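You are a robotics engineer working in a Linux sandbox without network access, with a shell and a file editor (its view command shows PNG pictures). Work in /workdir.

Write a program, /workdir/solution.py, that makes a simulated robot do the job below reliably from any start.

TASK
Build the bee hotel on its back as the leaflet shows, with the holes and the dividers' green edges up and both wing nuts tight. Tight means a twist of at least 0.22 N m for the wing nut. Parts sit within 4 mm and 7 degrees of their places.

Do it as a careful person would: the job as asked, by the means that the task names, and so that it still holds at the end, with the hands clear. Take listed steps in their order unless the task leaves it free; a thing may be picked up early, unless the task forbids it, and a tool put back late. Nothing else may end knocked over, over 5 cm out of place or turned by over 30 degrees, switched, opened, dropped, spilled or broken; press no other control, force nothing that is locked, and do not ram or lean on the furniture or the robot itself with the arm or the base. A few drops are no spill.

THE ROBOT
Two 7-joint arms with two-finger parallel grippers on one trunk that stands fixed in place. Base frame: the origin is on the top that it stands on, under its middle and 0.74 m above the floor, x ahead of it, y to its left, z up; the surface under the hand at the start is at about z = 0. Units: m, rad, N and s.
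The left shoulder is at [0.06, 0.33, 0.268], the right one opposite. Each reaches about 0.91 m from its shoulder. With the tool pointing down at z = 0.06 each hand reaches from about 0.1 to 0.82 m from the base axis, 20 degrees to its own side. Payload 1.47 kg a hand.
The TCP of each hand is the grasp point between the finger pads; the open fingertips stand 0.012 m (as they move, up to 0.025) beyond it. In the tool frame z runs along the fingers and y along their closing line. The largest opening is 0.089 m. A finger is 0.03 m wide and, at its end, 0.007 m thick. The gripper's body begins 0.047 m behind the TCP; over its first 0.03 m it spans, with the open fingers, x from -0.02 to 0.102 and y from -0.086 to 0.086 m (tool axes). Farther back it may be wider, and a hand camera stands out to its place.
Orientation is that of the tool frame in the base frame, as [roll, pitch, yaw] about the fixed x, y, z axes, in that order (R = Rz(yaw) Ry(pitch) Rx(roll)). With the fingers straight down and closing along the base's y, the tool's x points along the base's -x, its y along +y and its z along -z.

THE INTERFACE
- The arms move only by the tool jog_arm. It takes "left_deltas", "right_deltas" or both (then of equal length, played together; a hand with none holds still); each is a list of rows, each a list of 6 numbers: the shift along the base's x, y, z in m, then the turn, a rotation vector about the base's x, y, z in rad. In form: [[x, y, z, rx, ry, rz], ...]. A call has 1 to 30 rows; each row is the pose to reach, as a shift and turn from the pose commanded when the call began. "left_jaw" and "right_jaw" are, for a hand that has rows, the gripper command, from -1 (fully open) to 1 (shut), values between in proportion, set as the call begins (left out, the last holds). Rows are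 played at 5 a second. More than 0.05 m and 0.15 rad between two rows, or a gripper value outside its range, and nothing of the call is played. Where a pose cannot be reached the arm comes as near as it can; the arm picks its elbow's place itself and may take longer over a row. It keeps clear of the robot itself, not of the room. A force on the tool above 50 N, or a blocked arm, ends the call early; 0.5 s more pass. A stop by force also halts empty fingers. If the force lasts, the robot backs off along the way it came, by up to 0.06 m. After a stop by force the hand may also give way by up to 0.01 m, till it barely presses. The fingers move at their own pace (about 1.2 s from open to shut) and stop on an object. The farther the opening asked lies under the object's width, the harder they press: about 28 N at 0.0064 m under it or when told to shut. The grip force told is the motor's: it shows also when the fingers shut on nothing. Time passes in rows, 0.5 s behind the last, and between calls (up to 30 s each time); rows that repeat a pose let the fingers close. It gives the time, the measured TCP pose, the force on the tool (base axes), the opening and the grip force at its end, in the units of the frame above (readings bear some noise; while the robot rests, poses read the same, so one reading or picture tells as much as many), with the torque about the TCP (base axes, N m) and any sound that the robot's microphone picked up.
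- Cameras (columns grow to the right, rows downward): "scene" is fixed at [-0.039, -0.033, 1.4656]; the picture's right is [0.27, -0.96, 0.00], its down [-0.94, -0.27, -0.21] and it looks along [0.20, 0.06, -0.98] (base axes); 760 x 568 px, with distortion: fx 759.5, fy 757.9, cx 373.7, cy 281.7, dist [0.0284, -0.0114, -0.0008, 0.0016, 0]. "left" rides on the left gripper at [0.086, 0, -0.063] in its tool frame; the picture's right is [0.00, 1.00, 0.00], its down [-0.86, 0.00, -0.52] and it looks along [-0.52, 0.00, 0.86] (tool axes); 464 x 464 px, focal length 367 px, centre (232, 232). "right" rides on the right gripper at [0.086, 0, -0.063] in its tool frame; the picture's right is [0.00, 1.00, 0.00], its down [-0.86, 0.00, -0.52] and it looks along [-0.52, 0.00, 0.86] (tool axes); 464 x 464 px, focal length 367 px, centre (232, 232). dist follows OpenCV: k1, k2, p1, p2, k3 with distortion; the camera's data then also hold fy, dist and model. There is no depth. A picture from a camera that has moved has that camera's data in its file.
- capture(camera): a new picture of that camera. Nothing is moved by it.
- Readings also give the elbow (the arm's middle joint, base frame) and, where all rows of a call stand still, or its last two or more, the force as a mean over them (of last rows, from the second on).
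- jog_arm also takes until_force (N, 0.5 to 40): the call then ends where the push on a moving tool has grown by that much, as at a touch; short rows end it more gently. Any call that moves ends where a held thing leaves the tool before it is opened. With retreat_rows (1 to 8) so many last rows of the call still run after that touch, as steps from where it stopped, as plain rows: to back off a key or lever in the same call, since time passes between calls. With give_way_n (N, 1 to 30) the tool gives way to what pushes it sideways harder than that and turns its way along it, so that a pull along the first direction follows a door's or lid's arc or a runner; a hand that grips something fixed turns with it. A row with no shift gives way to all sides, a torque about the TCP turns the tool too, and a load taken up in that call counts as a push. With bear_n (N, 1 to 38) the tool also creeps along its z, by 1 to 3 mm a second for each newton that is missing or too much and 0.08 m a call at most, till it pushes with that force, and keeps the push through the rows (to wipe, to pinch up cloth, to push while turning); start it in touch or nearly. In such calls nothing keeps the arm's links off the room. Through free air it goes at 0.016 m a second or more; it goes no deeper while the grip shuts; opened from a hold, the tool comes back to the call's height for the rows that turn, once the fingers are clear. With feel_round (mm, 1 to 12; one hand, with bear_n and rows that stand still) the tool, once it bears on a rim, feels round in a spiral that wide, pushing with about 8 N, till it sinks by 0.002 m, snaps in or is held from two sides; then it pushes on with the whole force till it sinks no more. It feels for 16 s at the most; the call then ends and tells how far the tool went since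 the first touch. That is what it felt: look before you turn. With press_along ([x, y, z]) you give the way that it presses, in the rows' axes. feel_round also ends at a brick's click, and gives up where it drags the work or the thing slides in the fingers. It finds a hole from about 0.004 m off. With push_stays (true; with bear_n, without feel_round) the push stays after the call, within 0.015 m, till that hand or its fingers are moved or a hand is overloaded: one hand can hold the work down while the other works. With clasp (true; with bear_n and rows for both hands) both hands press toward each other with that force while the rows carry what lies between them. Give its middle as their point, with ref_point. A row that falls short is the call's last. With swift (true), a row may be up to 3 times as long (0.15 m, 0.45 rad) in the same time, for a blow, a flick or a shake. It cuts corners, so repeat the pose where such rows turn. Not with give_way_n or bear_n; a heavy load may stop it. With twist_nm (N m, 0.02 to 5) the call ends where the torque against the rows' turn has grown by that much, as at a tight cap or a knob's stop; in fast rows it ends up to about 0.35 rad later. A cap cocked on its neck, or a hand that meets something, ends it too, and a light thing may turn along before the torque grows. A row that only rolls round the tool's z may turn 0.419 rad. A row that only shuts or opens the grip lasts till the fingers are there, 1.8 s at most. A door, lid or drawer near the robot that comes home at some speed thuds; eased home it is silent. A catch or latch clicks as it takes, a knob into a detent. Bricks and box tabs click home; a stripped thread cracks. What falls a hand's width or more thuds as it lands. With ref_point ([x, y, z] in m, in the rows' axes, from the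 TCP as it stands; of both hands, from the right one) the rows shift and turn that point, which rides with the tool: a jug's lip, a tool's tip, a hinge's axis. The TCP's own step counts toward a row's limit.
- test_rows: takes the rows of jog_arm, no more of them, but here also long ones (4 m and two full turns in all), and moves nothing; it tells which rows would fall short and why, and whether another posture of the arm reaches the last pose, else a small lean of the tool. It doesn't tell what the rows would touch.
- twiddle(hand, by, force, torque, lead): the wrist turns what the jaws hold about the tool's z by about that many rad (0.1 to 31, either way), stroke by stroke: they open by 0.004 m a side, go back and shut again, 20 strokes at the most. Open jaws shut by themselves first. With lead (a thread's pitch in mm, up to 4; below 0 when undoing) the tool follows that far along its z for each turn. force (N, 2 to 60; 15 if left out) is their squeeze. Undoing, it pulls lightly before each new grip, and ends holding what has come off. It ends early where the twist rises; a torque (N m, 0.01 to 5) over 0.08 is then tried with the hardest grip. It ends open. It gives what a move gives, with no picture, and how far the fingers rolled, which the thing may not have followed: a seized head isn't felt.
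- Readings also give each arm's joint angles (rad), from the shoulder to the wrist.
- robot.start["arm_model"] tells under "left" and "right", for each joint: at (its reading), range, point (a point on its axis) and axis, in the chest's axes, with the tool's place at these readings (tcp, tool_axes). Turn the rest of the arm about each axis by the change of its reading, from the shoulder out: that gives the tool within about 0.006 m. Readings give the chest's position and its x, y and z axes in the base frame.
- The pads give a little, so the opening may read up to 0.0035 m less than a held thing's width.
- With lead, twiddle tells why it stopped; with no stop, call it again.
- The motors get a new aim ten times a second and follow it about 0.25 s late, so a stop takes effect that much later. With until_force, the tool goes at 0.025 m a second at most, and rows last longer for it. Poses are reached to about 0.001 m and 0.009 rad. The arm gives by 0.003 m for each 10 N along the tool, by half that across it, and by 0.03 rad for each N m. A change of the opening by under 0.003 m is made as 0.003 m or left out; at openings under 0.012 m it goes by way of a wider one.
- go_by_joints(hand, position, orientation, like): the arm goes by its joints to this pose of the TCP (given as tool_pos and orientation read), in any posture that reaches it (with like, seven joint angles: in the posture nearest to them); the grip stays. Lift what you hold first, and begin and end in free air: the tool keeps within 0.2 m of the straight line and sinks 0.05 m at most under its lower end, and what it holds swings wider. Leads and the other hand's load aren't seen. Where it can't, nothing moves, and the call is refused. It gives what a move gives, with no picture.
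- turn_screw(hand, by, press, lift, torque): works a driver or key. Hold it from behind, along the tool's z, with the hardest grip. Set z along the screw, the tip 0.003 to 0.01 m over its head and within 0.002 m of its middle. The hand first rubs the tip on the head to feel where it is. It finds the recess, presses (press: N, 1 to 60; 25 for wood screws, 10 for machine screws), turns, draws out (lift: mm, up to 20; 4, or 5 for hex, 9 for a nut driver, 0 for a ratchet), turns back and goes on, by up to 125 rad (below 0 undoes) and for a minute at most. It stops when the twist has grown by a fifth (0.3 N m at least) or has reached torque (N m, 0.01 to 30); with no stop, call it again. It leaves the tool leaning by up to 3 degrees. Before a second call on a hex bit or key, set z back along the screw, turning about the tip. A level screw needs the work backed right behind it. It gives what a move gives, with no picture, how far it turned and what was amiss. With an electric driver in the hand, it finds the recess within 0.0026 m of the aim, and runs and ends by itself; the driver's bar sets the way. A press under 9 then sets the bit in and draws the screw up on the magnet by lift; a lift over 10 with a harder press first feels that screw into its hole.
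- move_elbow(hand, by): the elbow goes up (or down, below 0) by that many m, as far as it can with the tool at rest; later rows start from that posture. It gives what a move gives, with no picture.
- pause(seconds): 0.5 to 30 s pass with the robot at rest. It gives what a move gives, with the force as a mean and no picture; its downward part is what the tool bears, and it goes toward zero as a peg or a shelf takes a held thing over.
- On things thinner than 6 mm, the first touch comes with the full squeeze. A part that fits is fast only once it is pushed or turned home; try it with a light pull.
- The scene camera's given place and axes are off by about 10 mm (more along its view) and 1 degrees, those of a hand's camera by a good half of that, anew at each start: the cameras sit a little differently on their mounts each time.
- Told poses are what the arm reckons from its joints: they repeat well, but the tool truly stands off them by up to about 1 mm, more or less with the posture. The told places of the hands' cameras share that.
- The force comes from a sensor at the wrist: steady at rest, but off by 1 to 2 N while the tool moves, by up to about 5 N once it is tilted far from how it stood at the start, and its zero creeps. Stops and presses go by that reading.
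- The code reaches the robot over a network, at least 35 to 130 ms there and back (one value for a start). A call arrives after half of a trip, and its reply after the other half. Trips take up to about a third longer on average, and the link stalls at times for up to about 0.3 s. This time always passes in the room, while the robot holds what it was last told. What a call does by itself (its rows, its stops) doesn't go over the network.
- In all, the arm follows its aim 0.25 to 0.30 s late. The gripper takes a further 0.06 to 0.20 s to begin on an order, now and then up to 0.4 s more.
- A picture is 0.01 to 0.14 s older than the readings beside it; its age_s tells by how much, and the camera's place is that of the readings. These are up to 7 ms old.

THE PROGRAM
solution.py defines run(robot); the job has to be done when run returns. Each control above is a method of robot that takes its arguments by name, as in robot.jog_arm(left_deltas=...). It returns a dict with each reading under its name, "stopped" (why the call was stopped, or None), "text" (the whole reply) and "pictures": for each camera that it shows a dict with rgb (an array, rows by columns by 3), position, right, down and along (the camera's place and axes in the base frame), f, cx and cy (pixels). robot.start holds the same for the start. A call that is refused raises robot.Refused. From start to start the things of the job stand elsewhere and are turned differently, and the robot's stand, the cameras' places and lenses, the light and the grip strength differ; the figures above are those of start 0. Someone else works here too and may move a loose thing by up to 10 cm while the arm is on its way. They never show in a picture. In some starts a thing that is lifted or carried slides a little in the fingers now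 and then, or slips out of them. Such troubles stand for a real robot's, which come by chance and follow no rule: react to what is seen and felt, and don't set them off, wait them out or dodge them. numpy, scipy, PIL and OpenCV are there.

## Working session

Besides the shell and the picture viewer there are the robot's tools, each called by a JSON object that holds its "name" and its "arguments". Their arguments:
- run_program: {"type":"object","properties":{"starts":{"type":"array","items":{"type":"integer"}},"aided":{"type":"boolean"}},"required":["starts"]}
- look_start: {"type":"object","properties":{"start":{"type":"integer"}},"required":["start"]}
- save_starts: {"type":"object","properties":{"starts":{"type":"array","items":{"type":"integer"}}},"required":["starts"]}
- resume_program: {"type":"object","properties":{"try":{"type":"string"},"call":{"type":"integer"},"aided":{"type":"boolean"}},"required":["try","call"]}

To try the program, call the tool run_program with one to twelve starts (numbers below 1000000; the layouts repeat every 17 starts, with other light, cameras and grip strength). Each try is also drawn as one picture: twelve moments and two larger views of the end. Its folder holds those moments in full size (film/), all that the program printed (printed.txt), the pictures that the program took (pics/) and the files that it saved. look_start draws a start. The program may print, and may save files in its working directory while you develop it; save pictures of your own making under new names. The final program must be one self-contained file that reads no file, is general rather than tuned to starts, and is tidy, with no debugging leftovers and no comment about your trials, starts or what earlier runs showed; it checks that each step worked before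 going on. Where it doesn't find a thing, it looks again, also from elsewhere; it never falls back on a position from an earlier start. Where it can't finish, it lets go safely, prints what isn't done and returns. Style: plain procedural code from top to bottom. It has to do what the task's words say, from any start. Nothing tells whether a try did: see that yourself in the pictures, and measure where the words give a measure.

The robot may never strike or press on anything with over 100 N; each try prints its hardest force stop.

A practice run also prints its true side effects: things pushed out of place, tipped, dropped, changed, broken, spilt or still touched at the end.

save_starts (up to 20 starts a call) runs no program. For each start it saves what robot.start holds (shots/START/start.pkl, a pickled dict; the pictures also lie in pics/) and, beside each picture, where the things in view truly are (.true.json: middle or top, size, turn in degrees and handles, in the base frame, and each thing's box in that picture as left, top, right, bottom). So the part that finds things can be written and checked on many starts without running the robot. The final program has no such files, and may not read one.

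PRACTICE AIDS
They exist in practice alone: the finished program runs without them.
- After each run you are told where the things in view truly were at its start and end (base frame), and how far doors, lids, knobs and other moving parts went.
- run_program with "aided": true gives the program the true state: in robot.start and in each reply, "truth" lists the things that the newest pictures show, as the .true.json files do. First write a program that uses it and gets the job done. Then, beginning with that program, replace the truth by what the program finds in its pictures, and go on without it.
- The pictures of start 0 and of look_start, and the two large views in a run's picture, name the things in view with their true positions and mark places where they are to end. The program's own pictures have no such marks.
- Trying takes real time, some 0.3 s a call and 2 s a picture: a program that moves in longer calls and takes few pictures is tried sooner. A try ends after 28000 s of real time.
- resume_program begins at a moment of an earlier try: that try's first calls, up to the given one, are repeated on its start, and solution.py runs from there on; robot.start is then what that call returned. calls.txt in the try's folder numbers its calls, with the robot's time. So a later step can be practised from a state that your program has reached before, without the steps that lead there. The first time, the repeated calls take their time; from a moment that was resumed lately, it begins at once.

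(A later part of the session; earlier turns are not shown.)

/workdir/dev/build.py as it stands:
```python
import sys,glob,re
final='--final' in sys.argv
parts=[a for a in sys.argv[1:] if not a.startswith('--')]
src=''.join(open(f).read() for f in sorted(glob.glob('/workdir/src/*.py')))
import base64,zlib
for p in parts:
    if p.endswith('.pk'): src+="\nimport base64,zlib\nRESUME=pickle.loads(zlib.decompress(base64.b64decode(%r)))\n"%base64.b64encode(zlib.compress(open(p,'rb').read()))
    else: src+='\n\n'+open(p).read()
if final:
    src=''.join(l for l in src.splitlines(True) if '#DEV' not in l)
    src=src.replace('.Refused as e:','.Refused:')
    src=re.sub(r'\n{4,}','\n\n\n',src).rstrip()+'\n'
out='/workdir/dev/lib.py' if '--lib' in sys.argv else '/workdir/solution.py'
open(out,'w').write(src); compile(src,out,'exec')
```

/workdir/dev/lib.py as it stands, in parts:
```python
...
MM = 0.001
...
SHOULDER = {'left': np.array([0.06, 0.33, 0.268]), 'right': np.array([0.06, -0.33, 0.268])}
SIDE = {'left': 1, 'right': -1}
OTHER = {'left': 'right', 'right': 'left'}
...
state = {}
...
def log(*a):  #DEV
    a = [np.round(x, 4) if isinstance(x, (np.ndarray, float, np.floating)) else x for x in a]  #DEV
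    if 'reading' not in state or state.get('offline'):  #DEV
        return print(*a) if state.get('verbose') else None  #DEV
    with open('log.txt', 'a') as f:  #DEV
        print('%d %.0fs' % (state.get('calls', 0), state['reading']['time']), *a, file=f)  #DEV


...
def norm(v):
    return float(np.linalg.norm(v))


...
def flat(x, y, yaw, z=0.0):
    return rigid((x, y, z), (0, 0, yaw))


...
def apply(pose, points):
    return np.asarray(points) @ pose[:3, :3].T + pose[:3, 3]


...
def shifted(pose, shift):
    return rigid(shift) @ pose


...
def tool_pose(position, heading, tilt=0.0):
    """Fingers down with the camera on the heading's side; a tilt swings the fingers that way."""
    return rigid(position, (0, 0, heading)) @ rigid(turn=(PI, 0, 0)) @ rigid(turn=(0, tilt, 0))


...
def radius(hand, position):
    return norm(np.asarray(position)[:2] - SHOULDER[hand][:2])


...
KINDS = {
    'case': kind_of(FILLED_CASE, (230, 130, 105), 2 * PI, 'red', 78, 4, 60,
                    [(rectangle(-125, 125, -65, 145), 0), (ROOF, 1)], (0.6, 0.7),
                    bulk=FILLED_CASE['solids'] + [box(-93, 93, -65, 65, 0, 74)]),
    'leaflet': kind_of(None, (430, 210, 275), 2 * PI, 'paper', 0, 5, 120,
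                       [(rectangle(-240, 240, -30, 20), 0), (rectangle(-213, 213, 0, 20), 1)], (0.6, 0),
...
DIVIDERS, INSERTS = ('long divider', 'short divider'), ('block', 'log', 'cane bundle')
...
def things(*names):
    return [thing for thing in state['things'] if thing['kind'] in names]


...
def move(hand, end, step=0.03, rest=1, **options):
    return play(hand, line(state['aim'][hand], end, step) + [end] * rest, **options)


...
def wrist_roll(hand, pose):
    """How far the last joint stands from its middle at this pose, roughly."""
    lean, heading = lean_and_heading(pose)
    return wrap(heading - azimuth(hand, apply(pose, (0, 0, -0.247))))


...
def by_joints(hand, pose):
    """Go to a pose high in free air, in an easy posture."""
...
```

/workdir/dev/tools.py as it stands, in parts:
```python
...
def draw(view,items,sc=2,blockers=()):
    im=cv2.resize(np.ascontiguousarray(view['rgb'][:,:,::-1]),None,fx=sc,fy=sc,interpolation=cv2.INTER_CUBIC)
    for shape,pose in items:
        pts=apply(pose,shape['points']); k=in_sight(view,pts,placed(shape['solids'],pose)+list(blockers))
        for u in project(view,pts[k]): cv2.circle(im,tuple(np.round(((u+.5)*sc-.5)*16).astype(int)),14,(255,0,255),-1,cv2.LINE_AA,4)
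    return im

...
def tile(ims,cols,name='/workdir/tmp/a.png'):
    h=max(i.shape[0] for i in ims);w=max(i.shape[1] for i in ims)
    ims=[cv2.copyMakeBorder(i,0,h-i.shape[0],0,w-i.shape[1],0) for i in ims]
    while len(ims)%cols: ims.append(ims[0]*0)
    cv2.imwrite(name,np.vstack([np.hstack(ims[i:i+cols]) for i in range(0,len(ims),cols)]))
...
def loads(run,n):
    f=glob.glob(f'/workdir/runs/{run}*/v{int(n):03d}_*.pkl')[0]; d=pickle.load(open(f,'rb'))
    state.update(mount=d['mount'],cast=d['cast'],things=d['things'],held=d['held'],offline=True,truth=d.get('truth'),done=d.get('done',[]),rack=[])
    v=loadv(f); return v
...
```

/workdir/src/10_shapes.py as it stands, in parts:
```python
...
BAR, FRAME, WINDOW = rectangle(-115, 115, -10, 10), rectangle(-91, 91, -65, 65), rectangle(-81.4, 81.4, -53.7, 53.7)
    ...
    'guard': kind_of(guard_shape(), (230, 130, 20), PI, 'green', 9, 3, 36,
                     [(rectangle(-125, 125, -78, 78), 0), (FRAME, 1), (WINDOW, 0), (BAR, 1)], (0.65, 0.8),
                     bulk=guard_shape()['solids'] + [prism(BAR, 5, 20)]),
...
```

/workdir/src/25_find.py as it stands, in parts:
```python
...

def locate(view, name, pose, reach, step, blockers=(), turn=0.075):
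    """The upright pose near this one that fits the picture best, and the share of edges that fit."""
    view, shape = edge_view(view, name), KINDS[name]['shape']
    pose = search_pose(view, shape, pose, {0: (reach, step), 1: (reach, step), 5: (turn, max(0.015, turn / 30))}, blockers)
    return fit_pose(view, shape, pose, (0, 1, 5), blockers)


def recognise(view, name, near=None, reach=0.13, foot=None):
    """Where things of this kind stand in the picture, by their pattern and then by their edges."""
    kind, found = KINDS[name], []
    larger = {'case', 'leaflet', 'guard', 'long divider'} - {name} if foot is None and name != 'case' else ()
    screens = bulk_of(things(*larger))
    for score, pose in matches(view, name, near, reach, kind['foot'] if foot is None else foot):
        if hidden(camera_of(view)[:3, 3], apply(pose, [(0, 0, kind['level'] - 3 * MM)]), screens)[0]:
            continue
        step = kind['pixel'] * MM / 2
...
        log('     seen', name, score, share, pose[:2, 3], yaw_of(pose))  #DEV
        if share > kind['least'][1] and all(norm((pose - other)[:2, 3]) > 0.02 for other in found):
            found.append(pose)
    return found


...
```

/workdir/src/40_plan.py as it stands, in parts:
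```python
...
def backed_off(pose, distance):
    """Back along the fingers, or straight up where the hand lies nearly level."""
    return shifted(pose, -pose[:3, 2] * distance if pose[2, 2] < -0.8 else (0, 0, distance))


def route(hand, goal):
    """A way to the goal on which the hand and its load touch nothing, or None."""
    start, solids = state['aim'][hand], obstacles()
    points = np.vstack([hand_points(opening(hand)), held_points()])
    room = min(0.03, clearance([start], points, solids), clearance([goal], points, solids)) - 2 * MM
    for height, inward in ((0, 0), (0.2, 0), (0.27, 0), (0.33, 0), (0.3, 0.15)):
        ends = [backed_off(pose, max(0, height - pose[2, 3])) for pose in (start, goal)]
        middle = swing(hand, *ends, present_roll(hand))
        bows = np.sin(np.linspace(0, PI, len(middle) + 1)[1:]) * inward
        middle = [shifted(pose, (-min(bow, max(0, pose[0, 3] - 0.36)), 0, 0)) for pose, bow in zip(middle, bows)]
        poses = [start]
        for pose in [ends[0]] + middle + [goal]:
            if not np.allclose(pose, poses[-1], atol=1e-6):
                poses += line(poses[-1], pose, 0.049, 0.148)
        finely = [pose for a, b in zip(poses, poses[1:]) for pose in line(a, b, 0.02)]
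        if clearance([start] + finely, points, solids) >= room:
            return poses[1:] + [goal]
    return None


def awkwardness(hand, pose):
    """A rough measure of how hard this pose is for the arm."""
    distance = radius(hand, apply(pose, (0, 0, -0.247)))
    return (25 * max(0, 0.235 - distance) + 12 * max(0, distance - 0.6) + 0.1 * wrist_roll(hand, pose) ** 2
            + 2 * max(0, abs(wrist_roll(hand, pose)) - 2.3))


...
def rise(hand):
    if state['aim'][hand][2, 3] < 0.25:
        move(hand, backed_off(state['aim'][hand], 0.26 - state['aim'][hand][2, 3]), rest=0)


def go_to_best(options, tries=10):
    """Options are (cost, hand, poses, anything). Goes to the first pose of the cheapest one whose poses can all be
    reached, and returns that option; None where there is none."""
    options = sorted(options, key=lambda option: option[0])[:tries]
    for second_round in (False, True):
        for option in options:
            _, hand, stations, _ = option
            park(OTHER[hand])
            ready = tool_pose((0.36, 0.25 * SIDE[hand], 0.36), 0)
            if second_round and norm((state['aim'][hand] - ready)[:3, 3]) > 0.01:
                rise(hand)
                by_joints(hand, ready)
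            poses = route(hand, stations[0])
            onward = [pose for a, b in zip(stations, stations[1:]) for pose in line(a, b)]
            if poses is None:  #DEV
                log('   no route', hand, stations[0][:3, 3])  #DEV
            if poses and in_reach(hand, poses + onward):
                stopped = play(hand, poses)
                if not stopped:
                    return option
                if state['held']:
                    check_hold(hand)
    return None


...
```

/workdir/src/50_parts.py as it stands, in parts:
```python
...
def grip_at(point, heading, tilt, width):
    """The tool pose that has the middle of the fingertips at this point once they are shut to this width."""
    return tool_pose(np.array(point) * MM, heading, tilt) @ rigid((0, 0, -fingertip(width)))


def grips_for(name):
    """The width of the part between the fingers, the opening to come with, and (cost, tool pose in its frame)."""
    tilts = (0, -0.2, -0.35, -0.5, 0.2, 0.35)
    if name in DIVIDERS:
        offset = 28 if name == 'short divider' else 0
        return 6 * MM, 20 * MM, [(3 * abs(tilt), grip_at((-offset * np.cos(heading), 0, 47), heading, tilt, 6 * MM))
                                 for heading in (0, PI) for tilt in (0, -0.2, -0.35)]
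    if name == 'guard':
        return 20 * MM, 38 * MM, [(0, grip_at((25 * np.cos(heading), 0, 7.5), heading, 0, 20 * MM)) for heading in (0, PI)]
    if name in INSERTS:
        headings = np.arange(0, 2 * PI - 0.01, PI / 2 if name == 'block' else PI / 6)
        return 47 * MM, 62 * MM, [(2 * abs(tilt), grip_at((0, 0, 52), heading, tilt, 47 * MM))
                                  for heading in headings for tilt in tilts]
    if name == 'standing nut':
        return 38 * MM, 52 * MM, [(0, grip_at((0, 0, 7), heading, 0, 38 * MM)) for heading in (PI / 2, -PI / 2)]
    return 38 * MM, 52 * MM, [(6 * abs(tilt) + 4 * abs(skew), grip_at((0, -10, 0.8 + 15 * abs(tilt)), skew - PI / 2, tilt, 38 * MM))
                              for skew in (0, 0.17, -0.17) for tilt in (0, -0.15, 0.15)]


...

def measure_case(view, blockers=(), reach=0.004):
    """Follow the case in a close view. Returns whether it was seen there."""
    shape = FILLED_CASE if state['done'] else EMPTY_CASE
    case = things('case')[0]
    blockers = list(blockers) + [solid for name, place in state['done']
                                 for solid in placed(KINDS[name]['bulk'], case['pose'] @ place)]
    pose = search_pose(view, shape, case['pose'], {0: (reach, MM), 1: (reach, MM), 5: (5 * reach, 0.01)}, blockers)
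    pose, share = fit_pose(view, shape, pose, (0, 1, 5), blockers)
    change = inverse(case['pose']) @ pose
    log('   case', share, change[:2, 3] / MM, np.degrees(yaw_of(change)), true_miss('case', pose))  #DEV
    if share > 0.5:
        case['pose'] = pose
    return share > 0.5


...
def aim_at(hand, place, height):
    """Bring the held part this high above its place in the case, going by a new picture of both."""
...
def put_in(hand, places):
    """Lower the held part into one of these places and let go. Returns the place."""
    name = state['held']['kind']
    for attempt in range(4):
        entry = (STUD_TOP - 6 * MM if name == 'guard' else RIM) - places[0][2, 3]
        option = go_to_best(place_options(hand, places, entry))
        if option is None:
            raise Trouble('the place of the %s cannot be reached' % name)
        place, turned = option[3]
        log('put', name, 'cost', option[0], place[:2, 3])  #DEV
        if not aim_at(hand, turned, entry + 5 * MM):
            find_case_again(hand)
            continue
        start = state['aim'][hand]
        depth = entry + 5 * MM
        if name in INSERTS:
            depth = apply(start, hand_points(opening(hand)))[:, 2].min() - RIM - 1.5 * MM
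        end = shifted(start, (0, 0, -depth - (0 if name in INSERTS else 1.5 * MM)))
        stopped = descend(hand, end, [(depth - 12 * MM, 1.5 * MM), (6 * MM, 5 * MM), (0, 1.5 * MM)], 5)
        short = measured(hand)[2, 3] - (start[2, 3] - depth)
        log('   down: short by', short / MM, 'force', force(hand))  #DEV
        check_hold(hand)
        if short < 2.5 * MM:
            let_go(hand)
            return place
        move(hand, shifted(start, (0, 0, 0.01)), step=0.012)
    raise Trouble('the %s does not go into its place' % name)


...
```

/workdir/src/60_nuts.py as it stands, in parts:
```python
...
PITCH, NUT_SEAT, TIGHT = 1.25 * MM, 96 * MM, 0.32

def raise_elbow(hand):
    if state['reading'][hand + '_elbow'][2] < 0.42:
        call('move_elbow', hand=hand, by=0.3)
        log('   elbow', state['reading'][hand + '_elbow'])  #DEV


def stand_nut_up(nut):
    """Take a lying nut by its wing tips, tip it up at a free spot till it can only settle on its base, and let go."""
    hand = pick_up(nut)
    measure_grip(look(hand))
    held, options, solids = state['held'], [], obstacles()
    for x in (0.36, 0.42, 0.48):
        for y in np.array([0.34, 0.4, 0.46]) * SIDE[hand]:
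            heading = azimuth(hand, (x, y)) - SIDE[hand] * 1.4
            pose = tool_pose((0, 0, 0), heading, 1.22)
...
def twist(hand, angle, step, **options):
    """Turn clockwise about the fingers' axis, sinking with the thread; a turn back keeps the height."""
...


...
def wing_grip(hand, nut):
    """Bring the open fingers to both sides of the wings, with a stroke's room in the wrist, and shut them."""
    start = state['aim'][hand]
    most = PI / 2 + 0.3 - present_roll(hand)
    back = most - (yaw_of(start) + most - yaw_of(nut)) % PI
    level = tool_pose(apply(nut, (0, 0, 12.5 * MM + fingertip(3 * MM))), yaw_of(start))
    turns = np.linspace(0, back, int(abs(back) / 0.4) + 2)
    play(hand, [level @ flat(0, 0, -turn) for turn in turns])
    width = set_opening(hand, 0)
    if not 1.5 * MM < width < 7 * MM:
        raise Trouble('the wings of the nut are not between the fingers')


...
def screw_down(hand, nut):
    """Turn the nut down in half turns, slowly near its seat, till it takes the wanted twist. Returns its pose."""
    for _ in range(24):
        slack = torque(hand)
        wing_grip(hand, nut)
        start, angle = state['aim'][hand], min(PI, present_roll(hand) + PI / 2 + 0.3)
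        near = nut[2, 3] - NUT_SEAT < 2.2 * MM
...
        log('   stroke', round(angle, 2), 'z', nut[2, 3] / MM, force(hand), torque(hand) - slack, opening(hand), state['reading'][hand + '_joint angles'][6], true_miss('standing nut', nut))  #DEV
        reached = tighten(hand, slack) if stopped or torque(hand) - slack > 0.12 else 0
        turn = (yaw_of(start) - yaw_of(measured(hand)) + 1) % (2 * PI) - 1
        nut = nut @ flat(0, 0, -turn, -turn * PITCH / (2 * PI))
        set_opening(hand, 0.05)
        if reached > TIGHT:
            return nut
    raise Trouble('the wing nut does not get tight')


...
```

View /workdir/tmp/a.png

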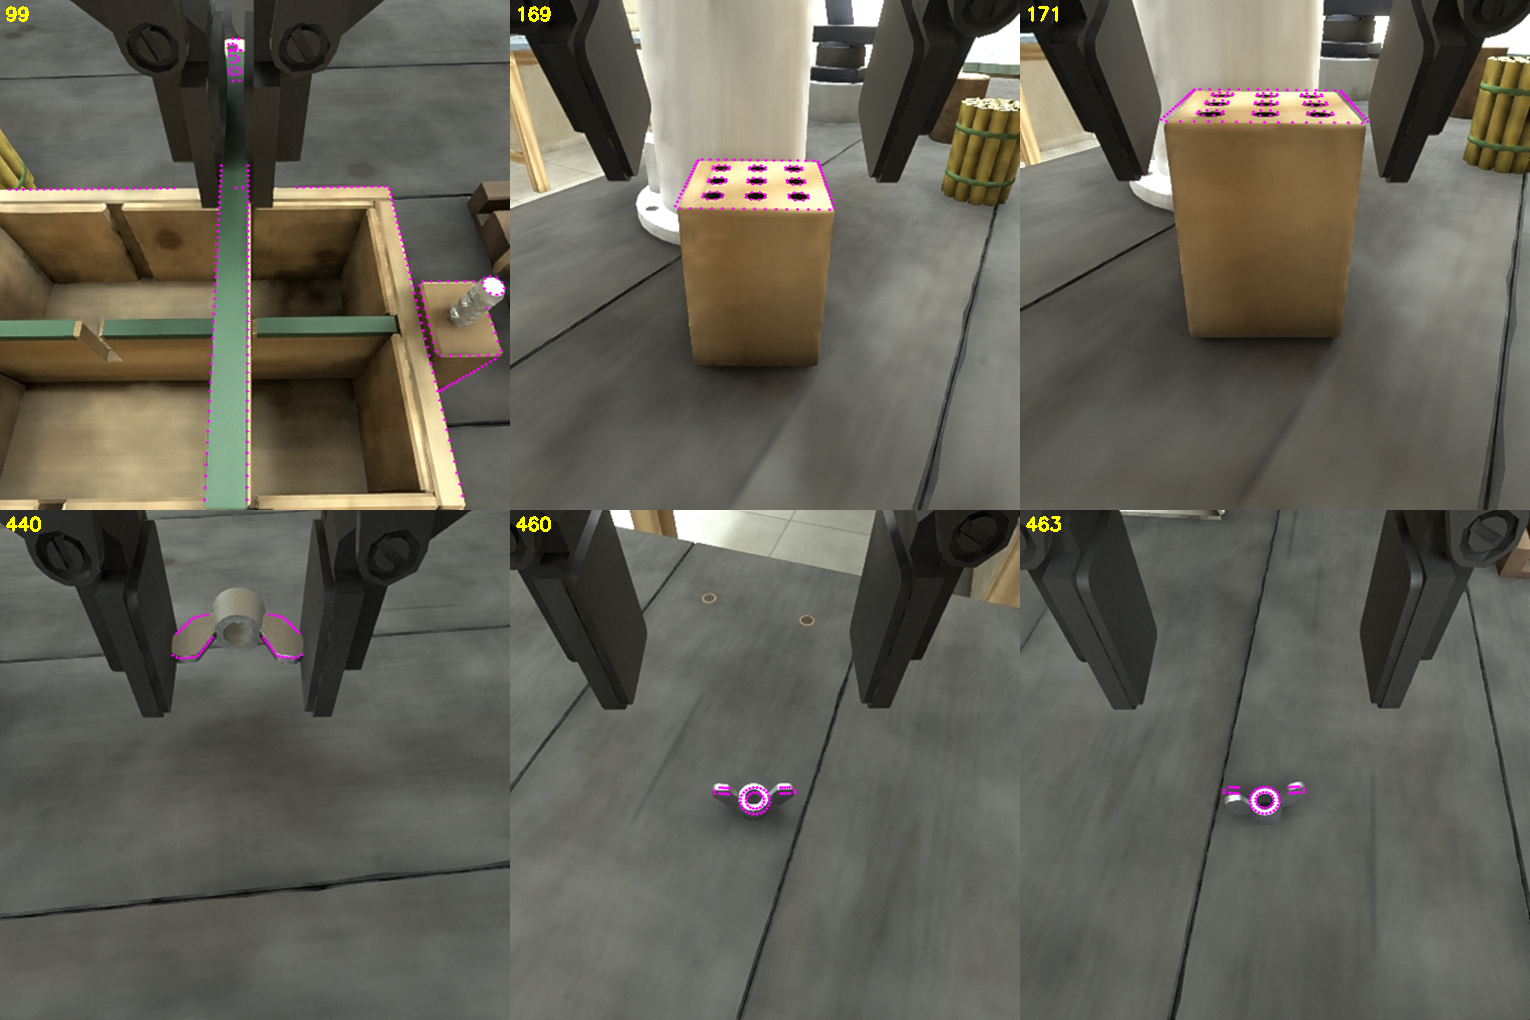

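```bash
cd /workdir && python3 - <<'E'
def sub(p,*pairs):
    s=open(p).read()
    for a,b in pairs:
        assert a in s,(p,a)
        s=s.replace(a,b)
    open(p,'w').write(s)
sub('src/10_shapes.py',("(BAR, 1)], (0.65, 0.8)","(BAR, 1)], (0.65, 0.6)"))
sub('src/25_find.py',
 ("def locate(view, name, pose, reach, step, blockers=(), turn=0.075):","def locate(view, name, pose, reach, step, blockers=()):"),
 ("5: (turn, max(0.015, turn / 30))}, blockers)","5: (0.075, 0.015)}, blockers)"),
 ("""        step = kind['pixel'] * MM / 2
        pose, share = locate(view, name, pose, 6 * step, step, screens, max(0.075, kind['period'] / kind['turns'] / 2))
""","""        step, count = kind['pixel'] * MM / 2, int(kind['period'] / kind['turns'] / 0.3)
        pose, share = max((locate(view, name, pose @ flat(0, 0, 0.15 * i), 6 * step, step, screens)
                           for i in range(-count, count + 1)), key=lambda result: result[1])
"""))
sub('src/40_plan.py',
 ("""def route(hand, goal):""","""def within_reach(hand, pose):
    \"\"\"The pose, drawn toward the arm's column as far as needed to keep the elbow bent.\"\"\"
    wrist = apply(pose, (0, 0, -0.247)) - SHOULDER[hand]
    most = 0.065 + np.sqrt(0.63 ** 2 - wrist[2] ** 2)
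    return shifted(pose, np.r_[wrist[:2], 0] * min(0, most / norm(wrist[:2]) - 1))


def route(hand, goal):"""),
 ("""        ends = [backed_off(pose, max(0, height - pose[2, 3])) for pose in (start, goal)]
""","""        ends = [within_reach(hand, backed_off(pose, height - pose[2, 3])) if pose[2, 3] < height else pose
                for pose in (start, goal)]
"""),
 ("""    distance = radius(hand, apply(pose, (0, 0, -0.247)))
    return (25 * max(0, 0.235 - distance) + 12 * max(0, distance - 0.6) + 0.1 * wrist_roll(hand, pose) ** 2
            + 2 * max(0, abs(wrist_roll(hand, pose)) - 2.3))
""","""    wrist, roll = apply(pose, (0, 0, -0.247)), abs(wrist_roll(hand, pose))
    own, other = radius(hand, wrist), radius(OTHER[hand], wrist)
    return (25 * max(0, 0.235 - own) + 50 * max(0, 0.19 - min(own, other)) + 12 * max(0, own - 0.6)
            + 30 * max(0, own - 0.66) + 0.1 * roll ** 2 + 2 * max(0, roll - 2.3))
"""),
 ("""        move(hand, backed_off(state['aim'][hand], 0.26 - state['aim'][hand][2, 3]), rest=0)
""","""        move(hand, within_reach(hand, backed_off(state['aim'][hand], 0.27 - state['aim'][hand][2, 3])), rest=0)


def straighten(hand):
    \"\"\"Bring the arm into an easy posture high over its own side of the table.\"\"\"
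    ready = tool_pose((0.34, 0.25 * SIDE[hand], 0.36), 0)
    if norm((state['aim'][hand] - ready)[:3, 3]) > 0.01:
        rise(hand)
        if state['aim'][hand][0, 3] > 0.38 and radius(hand, state['aim'][hand][:3, 3]) > 0.38:
            move(hand, shifted(state['aim'][hand], (0.36 - state['aim'][hand][0, 3], 0, 0.04)), rest=0)
        by_joints(hand, ready)


def twisted(hand):
    joints = state['reading'][hand + '_joint angles']
    return max(abs(joints[0]), abs(joints[2]), abs(joints[4])) > 2.2
"""),
 ("def go_to_best(options, tries=10):","def go_to_best(options):"),
 ("option[0])[:tries]","option[0])[:14]"),
 ("""            ready = tool_pose((0.36, 0.25 * SIDE[hand], 0.36), 0)
            if second_round and norm((state['aim'][hand] - ready)[:3, 3]) > 0.01:
                rise(hand)
                by_joints(hand, ready)
""","""            if second_round or twisted(hand):
                log('   NOTE straighten', hand, second_round, state['reading'][hand + '_joint angles'])  #DEV
                straighten(hand)
"""))
sub('src/50_parts.py',
 ("""        offset = 28 if name == 'short divider' else 0
        return 6 * MM, 20 * MM, [(3 * abs(tilt), grip_at((-offset * np.cos(heading), 0, 47), heading, tilt, 6 * MM))
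                                 for heading in (0, PI) for tilt in (0, -0.2, -0.35)]
""","""        ways = ((0, 28, 47), (-0.2, 28, 47), (-0.35, 28, 47), (0.3, 26, 50), (0.5, 23, 52), (0.7, 19, 53))
        side = -1 if name == 'short divider' else 0
        return 6 * MM, 20 * MM, [(3 * abs(tilt), grip_at((side * offset * np.cos(heading), 0, z), heading, tilt, 6 * MM))
                                 for heading in (0, PI) for tilt, offset, z in ways]
"""),
 ("""    for attempt in range(4):
        entry =""","""    for x, y in TRIES:
        entry ="""),
 ("""        if not aim_at(hand, turned, entry + 5 * MM):""","""        if not aim_at(hand, turned @ flat(x * MM, y * MM, 0), entry + 5 * MM):"""),
 ("""def measure_case(""","""TRIES = [(0, 0), (0, 0), (1.3, 0), (-1.3, 0), (0, 1), (0, -1), (2.6, 0), (-2.6, 0)]


def measure_case("""))
s=open('src/60_nuts.py').read()
s=s[:s.index("def raise_elbow")]+s[s.index("def stand_nut_up"):]
s=s.replace("    raise_elbow(hand)\n","")
s=s.replace("""        near = nut[2, 3] - NUT_SEAT < 2.2 * MM
        stopped = twist(hand, angle, 0.1 if near else 0.35, twist_nm=0.15)""","""        stopped = twist(hand, angle, 0.27, twist_nm=0.13)""")
s=s.replace("12.5 * MM + fingertip","13 * MM + fingertip").replace("in half turns, slowly near its seat, till","in half turns till")
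open('src/60_nuts.py','w').write(s)
E
python3 dev/build.py
```

```text
(no output)
```

{"name": "run_program", "arguments": {"starts": [1,5,6,7,8], "aided": true}}

```text
start 1: the program ran to its end; ended at 856 s after 634 calls; force stops 0; side effects: none; picture: runs/019_start1/film.png
truly, at the start (base frame, m): hotel case middle [0.353, 0.007, 0.053], turned -101.0 degrees; long divider middle [0.268, 0.3, 0.039], turned -90.0 degrees; short divider middle [0.192, 0.3, 0.039], turned -90.0 degrees; short divider middle [0.23, 0.3, 0.039], turned -90.0 degrees; drilled block middle [0.294, -0.214, 0.033], turned 20.0 degrees; drilled block middle [0.171, 0.084, 0.033], turned 130.0 degrees; drilled log middle [0.173, -0.223, 0.033], turned 126.0 degrees; drilled log middle [0.193, -0.377, 0.033], turned -101.0 degrees; cane bundle middle [0.412, -0.383, 0.033], turned 145.0 degrees; cane bundle middle [0.374, -0.248, 0.033], turned -110.0 degrees; mesh guard middle [0.497, 0.399, 0.01], turned -63.0 degrees; wing nut middle [0.076, 0.191, 0.008], turned -145.0 degrees; wing nut middle [0.164, 0.018, 0.008], turned -158.0 degrees; leaflet middle [0.593, 0.01, 0.133], turned -92.0 degrees
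truly, at the end (base frame, m): hotel case middle [0.35, 0.009, 0.053], turned -101.0 degrees; long divider middle [0.32, 0.015, 0.041], turned -101.0 degrees; short divider middle [0.322, 0.044, 0.082], turned 169.0 degrees; short divider middle [0.315, -0.012, 0.041], turned 169.0 degrees; drilled block middle [0.294, -0.214, 0.033], turned 20.0 degrees; drilled block middle [0.171, 0.084, 0.033], turned 130.0 degrees; drilled log middle [0.173, -0.223, 0.033], turned 126.0 degrees; cane bundle middle [0.412, -0.383, 0.033], turned 145.0 degrees; cane bundle middle [0.374, -0.248, 0.033], turned -110.0 degrees; mesh guard middle [0.497, 0.399, 0.01], turned -63.0 degrees; wing nut middle [0.076, 0.191, 0.008], turned -145.0 degrees; wing nut middle [0.164, 0.018, 0.008], turned -158.0 degrees; leaflet middle [0.593, 0.01, 0.133], turned -92.0 degrees
Not finished: the short divider could not be fitted

start 5: the program ran to its end; ended at 931 s after 613 calls; force stops 0; side effects: none; picture: runs/019_start5/film.png
truly, at the start (base frame, m): hotel case middle [0.278, 0.126, 0.053], turned -171.0 degrees; long divider middle [0.318, 0.35, 0.039], turned -90.0 degrees; short divider middle [0.242, 0.35, 0.039], turned -90.0 degrees; short divider middle [0.28, 0.35, 0.039], turned -90.0 degrees; drilled block middle [0.317, -0.059, 0.033], turned -163.0 degrees; drilled block middle [0.123, -0.099, 0.033], turned 147.0 degrees; drilled log middle [0.49, 0.11, 0.033], turned 173.0 degrees; drilled log middle [0.316, -0.265, 0.033], turned -174.0 degrees; cane bundle middle [0.437, -0.186, 0.033], turned 48.0 degrees; cane bundle middle [0.469, -0.033, 0.033], turned 85.0 degrees; mesh guard middle [0.56, 0.465, 0.01], turned -148.0 degrees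; wing nut middle [0.405, -0.3, 0.008], turned -80.0 degrees; wing nut middle [0.233, -0.361, 0.008], turned 43.0 degrees; leaflet middle [0.671, 0.108, 0.133], turned -92.0 degrees
truly, at the end (base frame, m): hotel case middle [0.279, 0.126, 0.053], turned -171.0 degrees; short divider middle [0.301, 0.161, 0.041], turned -81.0 degrees; short divider middle [0.247, 0.152, 0.041], turned -81.0 degrees; drilled block middle [0.334, 0.136, 0.041], turned -81.0 degrees; drilled block middle [0.213, 0.175, 0.041], turned -81.0 degrees; drilled log middle [0.325, 0.193, 0.041], turned -165.0 degrees; drilled log middle [0.223, 0.121, 0.041], turned -51.0 degrees; cane bundle middle [0.278, 0.129, 0.041], turned 75.0 degrees; cane bundle middle [0.27, 0.183, 0.041], turned 123.0 degrees; mesh guard middle [0.275, 0.156, 0.086], turned -171.0 degrees; wing nut middle [0.171, 0.141, 0.106], turned 100.0 degrees; wing nut middle [0.377, 0.172, 0.106], turned 179.0 degrees

start 6: the program ran to its end; ended at 298 s after 194 calls; force stops 0; side effects: none; picture: runs/019_start6/film.png
truly, at the start (base frame, m): hotel case middle [0.22, 0.06, 0.053], turned -13.0 degrees; long divider middle [0.318, 0.35, 0.039], turned -90.0 degrees; short divider middle [0.242, 0.35, 0.039], turned -90.0 degrees; short divider middle [0.28, 0.35, 0.039], turned -90.0 degrees; drilled block middle [0.367, -0.219, 0.033], turned 164.0 degrees; drilled block middle [0.435, -0.058, 0.033], turned 151.0 degrees; drilled log middle [0.252, -0.152, 0.033], turned 151.0 degrees; drilled log middle [0.406, -0.346, 0.033], turned 68.0 degrees; cane bundle middle [0.341, -0.128, 0.033], turned 39.0 degrees; cane bundle middle [0.23, -0.271, 0.033], turned -102.0 degrees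; mesh guard middle [0.572, 0.469, 0.01], turned -158.0 degrees; wing nut middle [0.514, -0.225, 0.008], turned -119.0 degrees; wing nut middle [0.126, -0.122, 0.008], turned -38.0 degrees; leaflet middle [0.656, 0.133, 0.133], turned -91.0 degrees
truly, at the end (base frame, m): hotel case middle [0.22, 0.06, 0.053], turned -13.0 degrees; long divider middle [0.213, 0.029, 0.041], turned 167.0 degrees; short divider middle [0.186, 0.036, 0.041], turned -103.0 degrees; short divider middle [0.28, 0.35, 0.039], turned -90.0 degrees; drilled block middle [0.367, -0.219, 0.033], turned 164.0 degrees; drilled block middle [0.435, -0.058, 0.033], turned 151.0 degrees; drilled log middle [0.252, -0.152, 0.033], turned 151.0 degrees; drilled log middle [0.406, -0.346, 0.033], turned 68.0 degrees; cane bundle middle [0.341, -0.128, 0.033], turned 39.0 degrees; cane bundle middle [0.23, -0.271, 0.033], turned -102.0 degrees; mesh guard middle [0.572, 0.469, 0.01], turned -158.0 degrees; wing nut middle [0.126, -0.122, 0.008], turned -38.0 degrees
Not finished: the short divider could not be fitted

start 7: the program ran to its end; ended at 836 s after 574 calls; force stops 0; side effects: none; picture: runs/019_start7/film.png
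truly, at the start (base frame, m): hotel case middle [0.241, 0.043, 0.053], turned 115.0 degrees; long divider middle [0.318, 0.3, 0.039], turned -90.0 degrees; short divider middle [0.242, 0.3, 0.039], turned -90.0 degrees; short divider middle [0.28, 0.3, 0.039], turned -90.0 degrees; drilled block middle [0.321, -0.368, 0.033], turned -144.0 degrees; drilled block middle [0.411, -0.213, 0.033], turned 118.0 degrees; drilled log middle [0.585, -0.311, 0.033], turned 98.0 degrees; cane bundle middle [0.427, -0.139, 0.033], turned 0.0 degrees; cane bundle middle [0.498, 0.082, 0.033], turned 102.0 degrees; mesh guard middle [0.441, 0.354, 0.01], turned -88.0 degrees; wing nut middle [0.467, -0.044, 0.008], turned 151.0 degrees; wing nut middle [0.279, -0.277, 0.008], turned 167.0 degrees; leaflet middle [0.655, 0.01, 0.133], turned -93.0 degrees
truly, at the end (base frame, m): hotel case middle [0.239, 0.048, 0.053], turned 116.0 degrees; long divider middle [0.267, 0.061, 0.041], turned -64.0 degrees; short divider middle [0.242, 0.3, 0.039], turned -90.0 degrees; short divider middle [0.28, 0.3, 0.039], turned -90.0 degrees; drilled block middle [0.321, -0.368, 0.033], turned -144.0 degrees; drilled block middle [0.411, -0.213, 0.033], turned 118.0 degrees; cane bundle middle [0.427, -0.139, 0.033], turned 0.0 degrees; cane bundle middle [0.498, 0.082, 0.033], turned 102.0 degrees; mesh guard middle [0.441, 0.354, 0.01], turned -88.0 degrees; wing nut middle [0.467, -0.044, 0.008], turned 151.0 degrees; leaflet middle [0.655, 0.01, 0.133], turned -93.0 degrees
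Not finished: the long divider could not be fitted

start 8: the program ran to its end; ended at 861 s after 655 calls; force stops 0; side effects: none; picture: runs/019_start8/film.png
truly, at the start (base frame, m): hotel case middle [0.331, 0.152, 0.053], turned -72.0 degrees; long divider middle [0.268, 0.4, 0.039], turned -90.0 degrees; short divider middle [0.192, 0.4, 0.039], turned -90.0 degrees; short divider middle [0.23, 0.4, 0.039], turned -90.0 degrees; drilled block middle [0.35, -0.297, 0.033], turned 173.0 degrees; drilled block middle [0.161, 0.115, 0.033], turned -77.0 degrees; drilled log middle [0.373, -0.128, 0.033], turned 3.0 degrees; drilled log middle [0.405, -0.049, 0.033], turned 105.0 degrees; cane bundle middle [0.263, -0.17, 0.033], turned -80.0 degrees; cane bundle middle [0.187, -0.162, 0.033], turned -120.0 degrees; mesh guard middle [0.506, 0.516, 0.01], turned -163.0 degrees; wing nut middle [0.111, 0.18, 0.008], turned 88.0 degrees; wing nut middle [0.091, 0.104, 0.008], turned 135.0 degrees; leaflet middle [0.589, 0.084, 0.133], turned -85.0 degrees
truly, at the end (base frame, m): hotel case middle [0.331, 0.152, 0.053], turned -72.0 degrees; long divider middle [0.302, 0.142, 0.041], turned 108.0 degrees; short divider middle [0.314, 0.117, 0.091], turned 18.0 degrees; short divider middle [0.293, 0.169, 0.041], turned 18.0 degrees; drilled block middle [0.35, -0.297, 0.033], turned 173.0 degrees; drilled block middle [0.161, 0.115, 0.033], turned -77.0 degrees; drilled log middle [0.373, -0.128, 0.033], turned 3.0 degrees; drilled log middle [0.405, -0.049, 0.033], turned 105.0 degrees; cane bundle middle [0.263, -0.17, 0.033], turned -80.0 degrees; cane bundle middle [0.187, -0.162, 0.033], turned -120.0 degrees; mesh guard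 middle [0.506, 0.516, 0.01], turned -163.0 degrees; wing nut middle [0.111, 0.18, 0.008], turned 88.0 degrees; wing nut middle [0.091, 0.104, 0.008], turned 135.0 degrees; leaflet middle [0.589, 0.084, 0.133], turned -85.0 degrees
Not finished: the short divider could not be fitted
```

```bash
cd /workdir; python3 dev/sum.py 019
```

```text
== 019_start1
   short divide | 132 205s in hand 0.9678 [ 1.6 -0. -0.3] [ 0. -2.7 0. ] width 0.0061 TRUE [0.5 0.2 1.1] yaw -0.3 tilt 0
   short divide | 136 213s down: short by 12.0914 force [-1.6 1.7 -0.8]
   short divide | 144 223s down: short by 11.0792 force [ 0.1 0.6 -1. ]
   short divide | 152 231s down: short by 62.819 force [ 0.1 0.4 -0.3]
   short divide | 160 240s down: short by 27.7388 force [-1.7 0.8 -1.7]
   short divide | 170 251s down: short by 19.8951 force [-1.4 1. -1. ]
   short divide | 178 260s down: short by 58.1443 force [ 0.7 0.4 -0.6]
   short divide | 186 267s down: short by 63.8035 force [-0.2 0.7 -0.5]
   short divide | 194 276s down: short by 29.6878 force [ 0.3 0.3 -3.5]
   short divide | 195 278s TROUBLE the short divider does not go into its place
   short divide | 281 385s TROUBLE no short divider is to be seen
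   short divide | 369 502s TROUBLE no short divider is to be seen
   short divide | 457 618s TROUBLE no short divider is to be seen
   short divide | 545 736s TROUBLE no short divider is to be seen
   short divide | 633 854s TROUBLE no short divider is to be seen
   failed tests 6 ; last: 633 854s TROUBLE no short divider is to be seen
== 019_start5
   short divide | 110 184s NOTE straighten right False [-2.627, 0.843, 2.07, 1.918, -0.723, 1.679, 0.634]
   block left c | 143 229s near 0.032 0.05 [-1.7852 2.9322] 0.0755 TRUE [-79.7 -27.7 0.5] yaw -5.6 tilt 0
   block left c | 143 229s TROUBLE the block is not between the fingers
   block left c | 148 234s TROUBLE the block is not where it was
   block left c | 187 283s NOTE straighten left True [0.935, -0.028, 0.49, 2.292, 0.021, 0.876, -0.735]
   block left c | 188 284s fell short [0.0002 0.0004 0.11 ] [-0.0016 -0. 0.0007] [0.934, -0.037, 0.489, 2.285, 0.024, 0.89, -0.738]
   guard left c | 317 466s down: short by 4.1516 force [-0.7 0.7 1.1]
   standing nut | 387 567s fell short [0.0004 0.0002 0.0001] [-4.000e-04 6.300e-03 6.436e-01] [0.695, 0.183, 0.665, 2.129, -0.141, 0.869, -0.527]
   standing nut | 397 584s fell short [ 0.0005 -0.0005 -0.0001] [1.500e-03 5.000e-04 6.176e-01] [0.682, 0.187, 0.681, 2.128, -0.152, 0.874, -0.538]
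   standing nut | 407 600s fell short [-0.0004 0.0002 -0.0004] [-0.0035 -0.0011 0.6086] [0.674, 0.19, 0.688, 2.128, -0.161, 0.873, -0.539]
   standing nut | 417 615s fell short [ 0. -0.0001 0.0007] [-0.001 0.0018 0.5916] [0.667, 0.194, 0.696, 2.129, -0.161, 0.867, -0.56]
   standing nut | 422 625s fell short [ 0. 0.0007 -0.0008] [ 0.001 -0.0018 0.4342] [0.665, 0.197, 0.698, 2.122, -0.166, 0.876, -0.553]
   standing nut | 432 641s fell short [-0.0002 0.0001 -0.0001] [1.600e-03 4.000e-04 5.646e-01] [0.656, 0.197, 0.705, 2.128, -0.166, 0.869, -0.579]
   standing nut | 437 650s fell short [ 0.0005 -0.0006 0. ] [-1.600e-03 -3.000e-04 3.803e-01] [0.717, 0.188, 0.644, 2.133, -0.15, 0.862, -0.597]
   standing nut | 447 666s fell short [-0.0004 0.0004 0.0004] [-0.0009 0.0018 0.5306] [0.691, 0.195, 0.67, 2.131, -0.159, 0.862, -0.618]
   standing nut | 452 676s fell short [ 0.0002 -0.0003 0.0002] [ 0.0022 -0.0037 0.3288] [0.682, 0.199, 0.682, 2.128, -0.168, 0.869, -0.609]
   standing nut | 462 692s fell short [-0.0001 0. -0.0009] [-1.600e-03 -4.000e-04 5.226e-01] [0.672, 0.197, 0.691, 2.131, -0.168, 0.862, -0.625]
   failed tests 3 ; last: 610 924s checkpoint 10
== 019_start6
    | 14 16s trouble the case is nowhere to be seen
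    | 26 29s trouble the case is nowhere to be seen
   short divide | 121 193s TROUBLE the short divider is not where it was
   short divide | 152 239s TROUBLE the short divider is not where it was
   short divide | 160 251s TROUBLE the short divider is not where it was
   short divide | 168 262s TROUBLE the short divider is not where it was
   short divide | 176 273s TROUBLE the short divider is not where it was
   short divide | 184 284s TROUBLE the short divider is not where it was
   short divide | 192 295s TROUBLE the short divider is not where it was
   failed tests 1 ; last: 192 295s TROUBLE the short divider is not where it was
== 019_start7
   long divider | 74 131s in hand 0.9321 [ 1.6 -0.1 -0.5] [ 0. 1.7 -0.4] width 0.0059 TRUE [-1.3 2.5 -0.2] yaw 0.1 tilt 0
   long divider | 78 137s down: short by 61.6226 force [-0.6 0.2 -0.7]
   long divider | 86 145s down: short by 60.429 force [-0.8 0.3 -0.8]
   long divider | 92 150s in hand 0.9339 [ 0.1 -0. -0.2] [-0. -0. 0.] width 0.0059 TRUE [-1.2 2.5 -1.2] yaw -0.4 tilt 1
   long divider | 94 153s down: short by 63.4491 force [-0.6 0.1 -0.5]
   long divider | 102 164s down: short by 3.002 force [-0.8 0.1 0.6]
   long divider | 110 173s down: short by 64.3052 force [-1.2 -0.1 0.4]
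   long divider | 118 182s down: short by 60.9057 force [-0.9 -0.6 -0.8]
   long divider | 124 186s in hand 0.9252 [-0. -0. -0.3] [-0. -0.4 0. ] width 0.0059 TRUE [-0.9 2.4 -1.2] yaw -0.6 tilt 2
   long divider | 126 190s down: short by 63.5579 force [-1. 0. 0.4]
   long divider | 134 201s down: short by 2.7 force [-0.9 -0.1 -0.1]
   long divider | 135 203s TROUBLE the long divider does not go into its place
   long divider | 221 324s TROUBLE no long divider is to be seen
   long divider | 309 452s TROUBLE no long divider is to be seen
   long divider | 397 580s TROUBLE no long divider is to be seen
   long divider | 485 707s TROUBLE no long divider is to be seen
   long divider | 573 834s TROUBLE no long divider is to be seen
   failed tests 0 ; last: 573 834s TROUBLE no long divider is to be seen
== 019_start8
    | 14 15s trouble the case is nowhere to be seen
    | 26 27s trouble the case is nowhere to be seen
   short divide | 155 235s in hand 0.9164 [ 0.2 -0.2 -3. ] [-0. -3. 0.2] width 0.0059 TRUE [ 1.4 0.1 -2. ] yaw 0.2 tilt 0
   short divide | 159 240s down: short by 63.2617 force [-0.3 -0.2 0. ]
   short divide | 165 244s in hand 0.9271 [-0.4 -0. -0.2] [-0. 1.7 -0.1] width 0.0059 TRUE [ 1.4 0.1 -2.5] yaw -0.2 tilt 5
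   short divide | 167 247s down: short by 66.1611 force [-0.2 -0.2 0.2]
   short divide | 173 251s in hand 0.9104 [-0.4 -0. 0.1] [-0. 1.4 -0.1] width 0.0059 TRUE [ 1.5 1.4 -2.5] yaw -0.1 tilt 4
   short divide | 175 255s down: short by 61.2245 force [0. 0.2 0.1]
   short divide | 179 257s in hand 0.9316 [0.2 0. 0.2] [ 0. -0.7 0. ] width 0.0059 TRUE [ 1.3 0.7 -2.3] yaw -0.1 tilt 3
   short divide | 181 258s in hand 0.9179 [-0.1 -0. -0.1] [-0. 0.5 -0. ] width 0.0059 TRUE [ 1.2 1.4 -2.9] yaw 0.2 tilt 3
   short divide | 183 261s down: short by 67.142 force [0.4 0.3 1.2]
   short divide | 187 264s in hand 0.9127 [ 0.2 0. -0.3] [ 0. -1. 0.] width 0.0059 TRUE [ 2.3 1.2 -2.4] yaw 0.6 tilt 3
   short divide | 189 265s in hand 0.9122 [-0.2 -0. 0.2] [-0. 1. -0.] width 0.0059 TRUE [ 1.5 1.2 -2.6] yaw 0.3 tilt 4
   short divide | 191 268s down: short by 65.8885 force [-1.4 -1. 1.9]
   short divide | 195 270s in hand 0.9241 [ 0.2 -0. -0. ] [ 0. -0.6 0. ] width 0.0059 TRUE [ 1.1 0.5 -2.5] yaw 0.8 tilt 3
   short divide | 199 275s down: short by 65.5469 force [-0.4 0.1 -0.5]
   short divide | 203 277s in hand 0.9087 [ 0.3 -0. -0.1] [ 0. -1.1 0.1] width 0.0059 TRUE [ 1.8 0.4 -2.6] yaw -0.2 tilt 3
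   short divide | 205 279s in hand 0.874 [-0.2 -0. -0.2] [-0. 0.6 -0. ] width 0.0059 TRUE [ 1.4 1. -2.3] yaw 0.1 tilt 4
   short divide | 207 284s down: short by 30.1943 force [-1.4 0.5 -1.2]
   short divide | 211 287s in hand 0.941 [0.3 0. 0.5] [ 0. -0.5 0. ] width 0.0059 TRUE [ 1.5 0.3 -2.4] yaw -0.2 tilt 4
   short divide | 213 288s in hand 0.9255 [-0.1 -0. -0.2] [-0. 0.4 -0. ] width 0.0059 TRUE [ 2. 0.9 -2.4] yaw -0.2 tilt 3
   short divide | 215 291s down: short by 67.046 force [ 0.2 -0.4 0.9]
   short divide | 216 292s TROUBLE the short divider does not go into its place
   short divide | 302 401s TROUBLE no short divider is to be seen
   short divide | 390 516s TROUBLE no short divider is to be seen
   short divide | 478 631s TROUBLE no short divider is to be seen
   short divide | 566 745s TROUBLE no short divider is to be seen
   short divide | 654 859s TROUBLE no short divider is to be seen
   failed tests 0 ; last: 654 859s TROUBLE no short divider is to be seen
```

```bash
cd /workdir && python3 dev/build.py --lib; grep -E "^(11[5-9]|12[0-9]|13[0-6]) " runs/019_start1/log.txt | grep -v test: | cut -c1-140; grep -E "^(6[1-9]|7[0-8]) " runs/019_start7/log.txt | cut -c1-140; cat > dev/x.py <<'E'
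from tools import *
ims=[]
for run,n in [('019_start1',126),('019_start1',132),('019_start8',155),('019_start7',68),('019_start7',74),('019_start7',76)]:
    try: v=loads(run,n)
    except IndexError: print(run,n,sorted(os.listdir(glob.glob(f'/workdir/runs/{run}')[0]))[8:60]); continue
    items=[(KINDS[t['kind']]['shape'],t['pose']) for t in things(*DIVIDERS)]
    if state['held']: items.append((KINDS[state['held']['kind']]['shape'],v['tool']@state['held']['grip']))
    ims.append(np.ascontiguousarray(draw(v,items,1.1)[::-1,::-1]))
tile(ims,3)
E
cd dev; python3 x.py
```

```text
120 190s pick short divider left cost 3.1669 at [0.1927 0.299 ] lean 0.5
121 190s      seen short divider 0.9298 1.0 [0.1918 0.2998] 1.5707
124 192s    near 0.032 1.0 [0.3724 0.0622] 0.0007 TRUE [ 0.2 -0.2  0. ] yaw -0.0 tilt 0
126 196s    near 0 0.8421 [-0.1463  0.4056] -0.0002 TRUE [ 0.6 -0.   0. ] yaw -0.0 tilt 0
128 198s    width 0.0061 force [0.5 0.8 0.7]
131 205s put short divider cost 0.0917 [-0.028  0.   ]
132 205s    in hand 0.9678 [ 1.6 -0.  -0.3] [ 0.  -2.7  0. ] width 0.0061 TRUE [0.5 0.2 1.1] yaw -0.3 tilt 0
132 205s    case 0.9352 [ 0.2851 -0.4694] -0.1727 TRUE [ 0.4 -0.   0.5] yaw 0.0 tilt 0
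134 207s    in hand 0.9131 [-0.2  0.  -0. ] [ 0.   0.4 -0. ] width 0.0061 TRUE [-0.1  0.4  0.7] yaw -0.1 tilt 3
134 207s    case 0.9193 [-0.0154  0.0839] -0.0122 TRUE [ 0.3 -0.   0.5] yaw 0.0 tilt 0
136 213s    stop: stopped in row 21 (left hand): the force on the tool changed by as much as was asked; the commanded pose now l
136 213s    down: short by 12.0914 force [-1.6  1.7 -0.8]
62 117s pick long divider left cost 1.2827 at [0.318  0.2997] lean 0.0
63 117s      seen long divider 0.8986 0.9459 [0.318 0.3  ] 1.57
66 120s    near 0.032 0.946 [-0.2622 -0.033 ] 0.0005 TRUE [-0.1  0.3  0. ] yaw 0.0 tilt 0
68 123s    near 0 0.6444 [-0.3953 -0.0702] -0.0012 TRUE [-0.1  0.7  0. ] yaw 0.1 tilt 0
70 126s    width 0.0059 force [-0.4  0.1 -0.3]
73 131s put long divider cost 0.0043 [0. 0.]
74 131s    in hand 0.9321 [ 1.6 -0.1 -0.5] [ 0.   1.7 -0.4] width 0.0059 TRUE [-1.3  2.5 -0.2] yaw 0.1 tilt 0
74 131s    case 0.848 [0.2464 0.0577] 0.0261 TRUE [ 0.7 -0.6  0.5] yaw -0.5 tilt 0
76 133s    in hand 0.9347 [ 0.1 -0.1 -0.4] [-0.  -0.3  0.1] width 0.0059 TRUE [-1.1  1.6 -1.2] yaw -0.3 tilt 2
76 133s    case 0.6551 [0.1716 0.0967] 0.0832 TRUE [ 0.9 -0.7  0.5] yaw -0.6 tilt 0
78 137s    stop: stopped in row 11 (left hand): the force on the tool changed by as much as was asked; the commanded pose now l
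78 137s    down: short by 61.6226 force [-0.6  0.2 -0.7]
```

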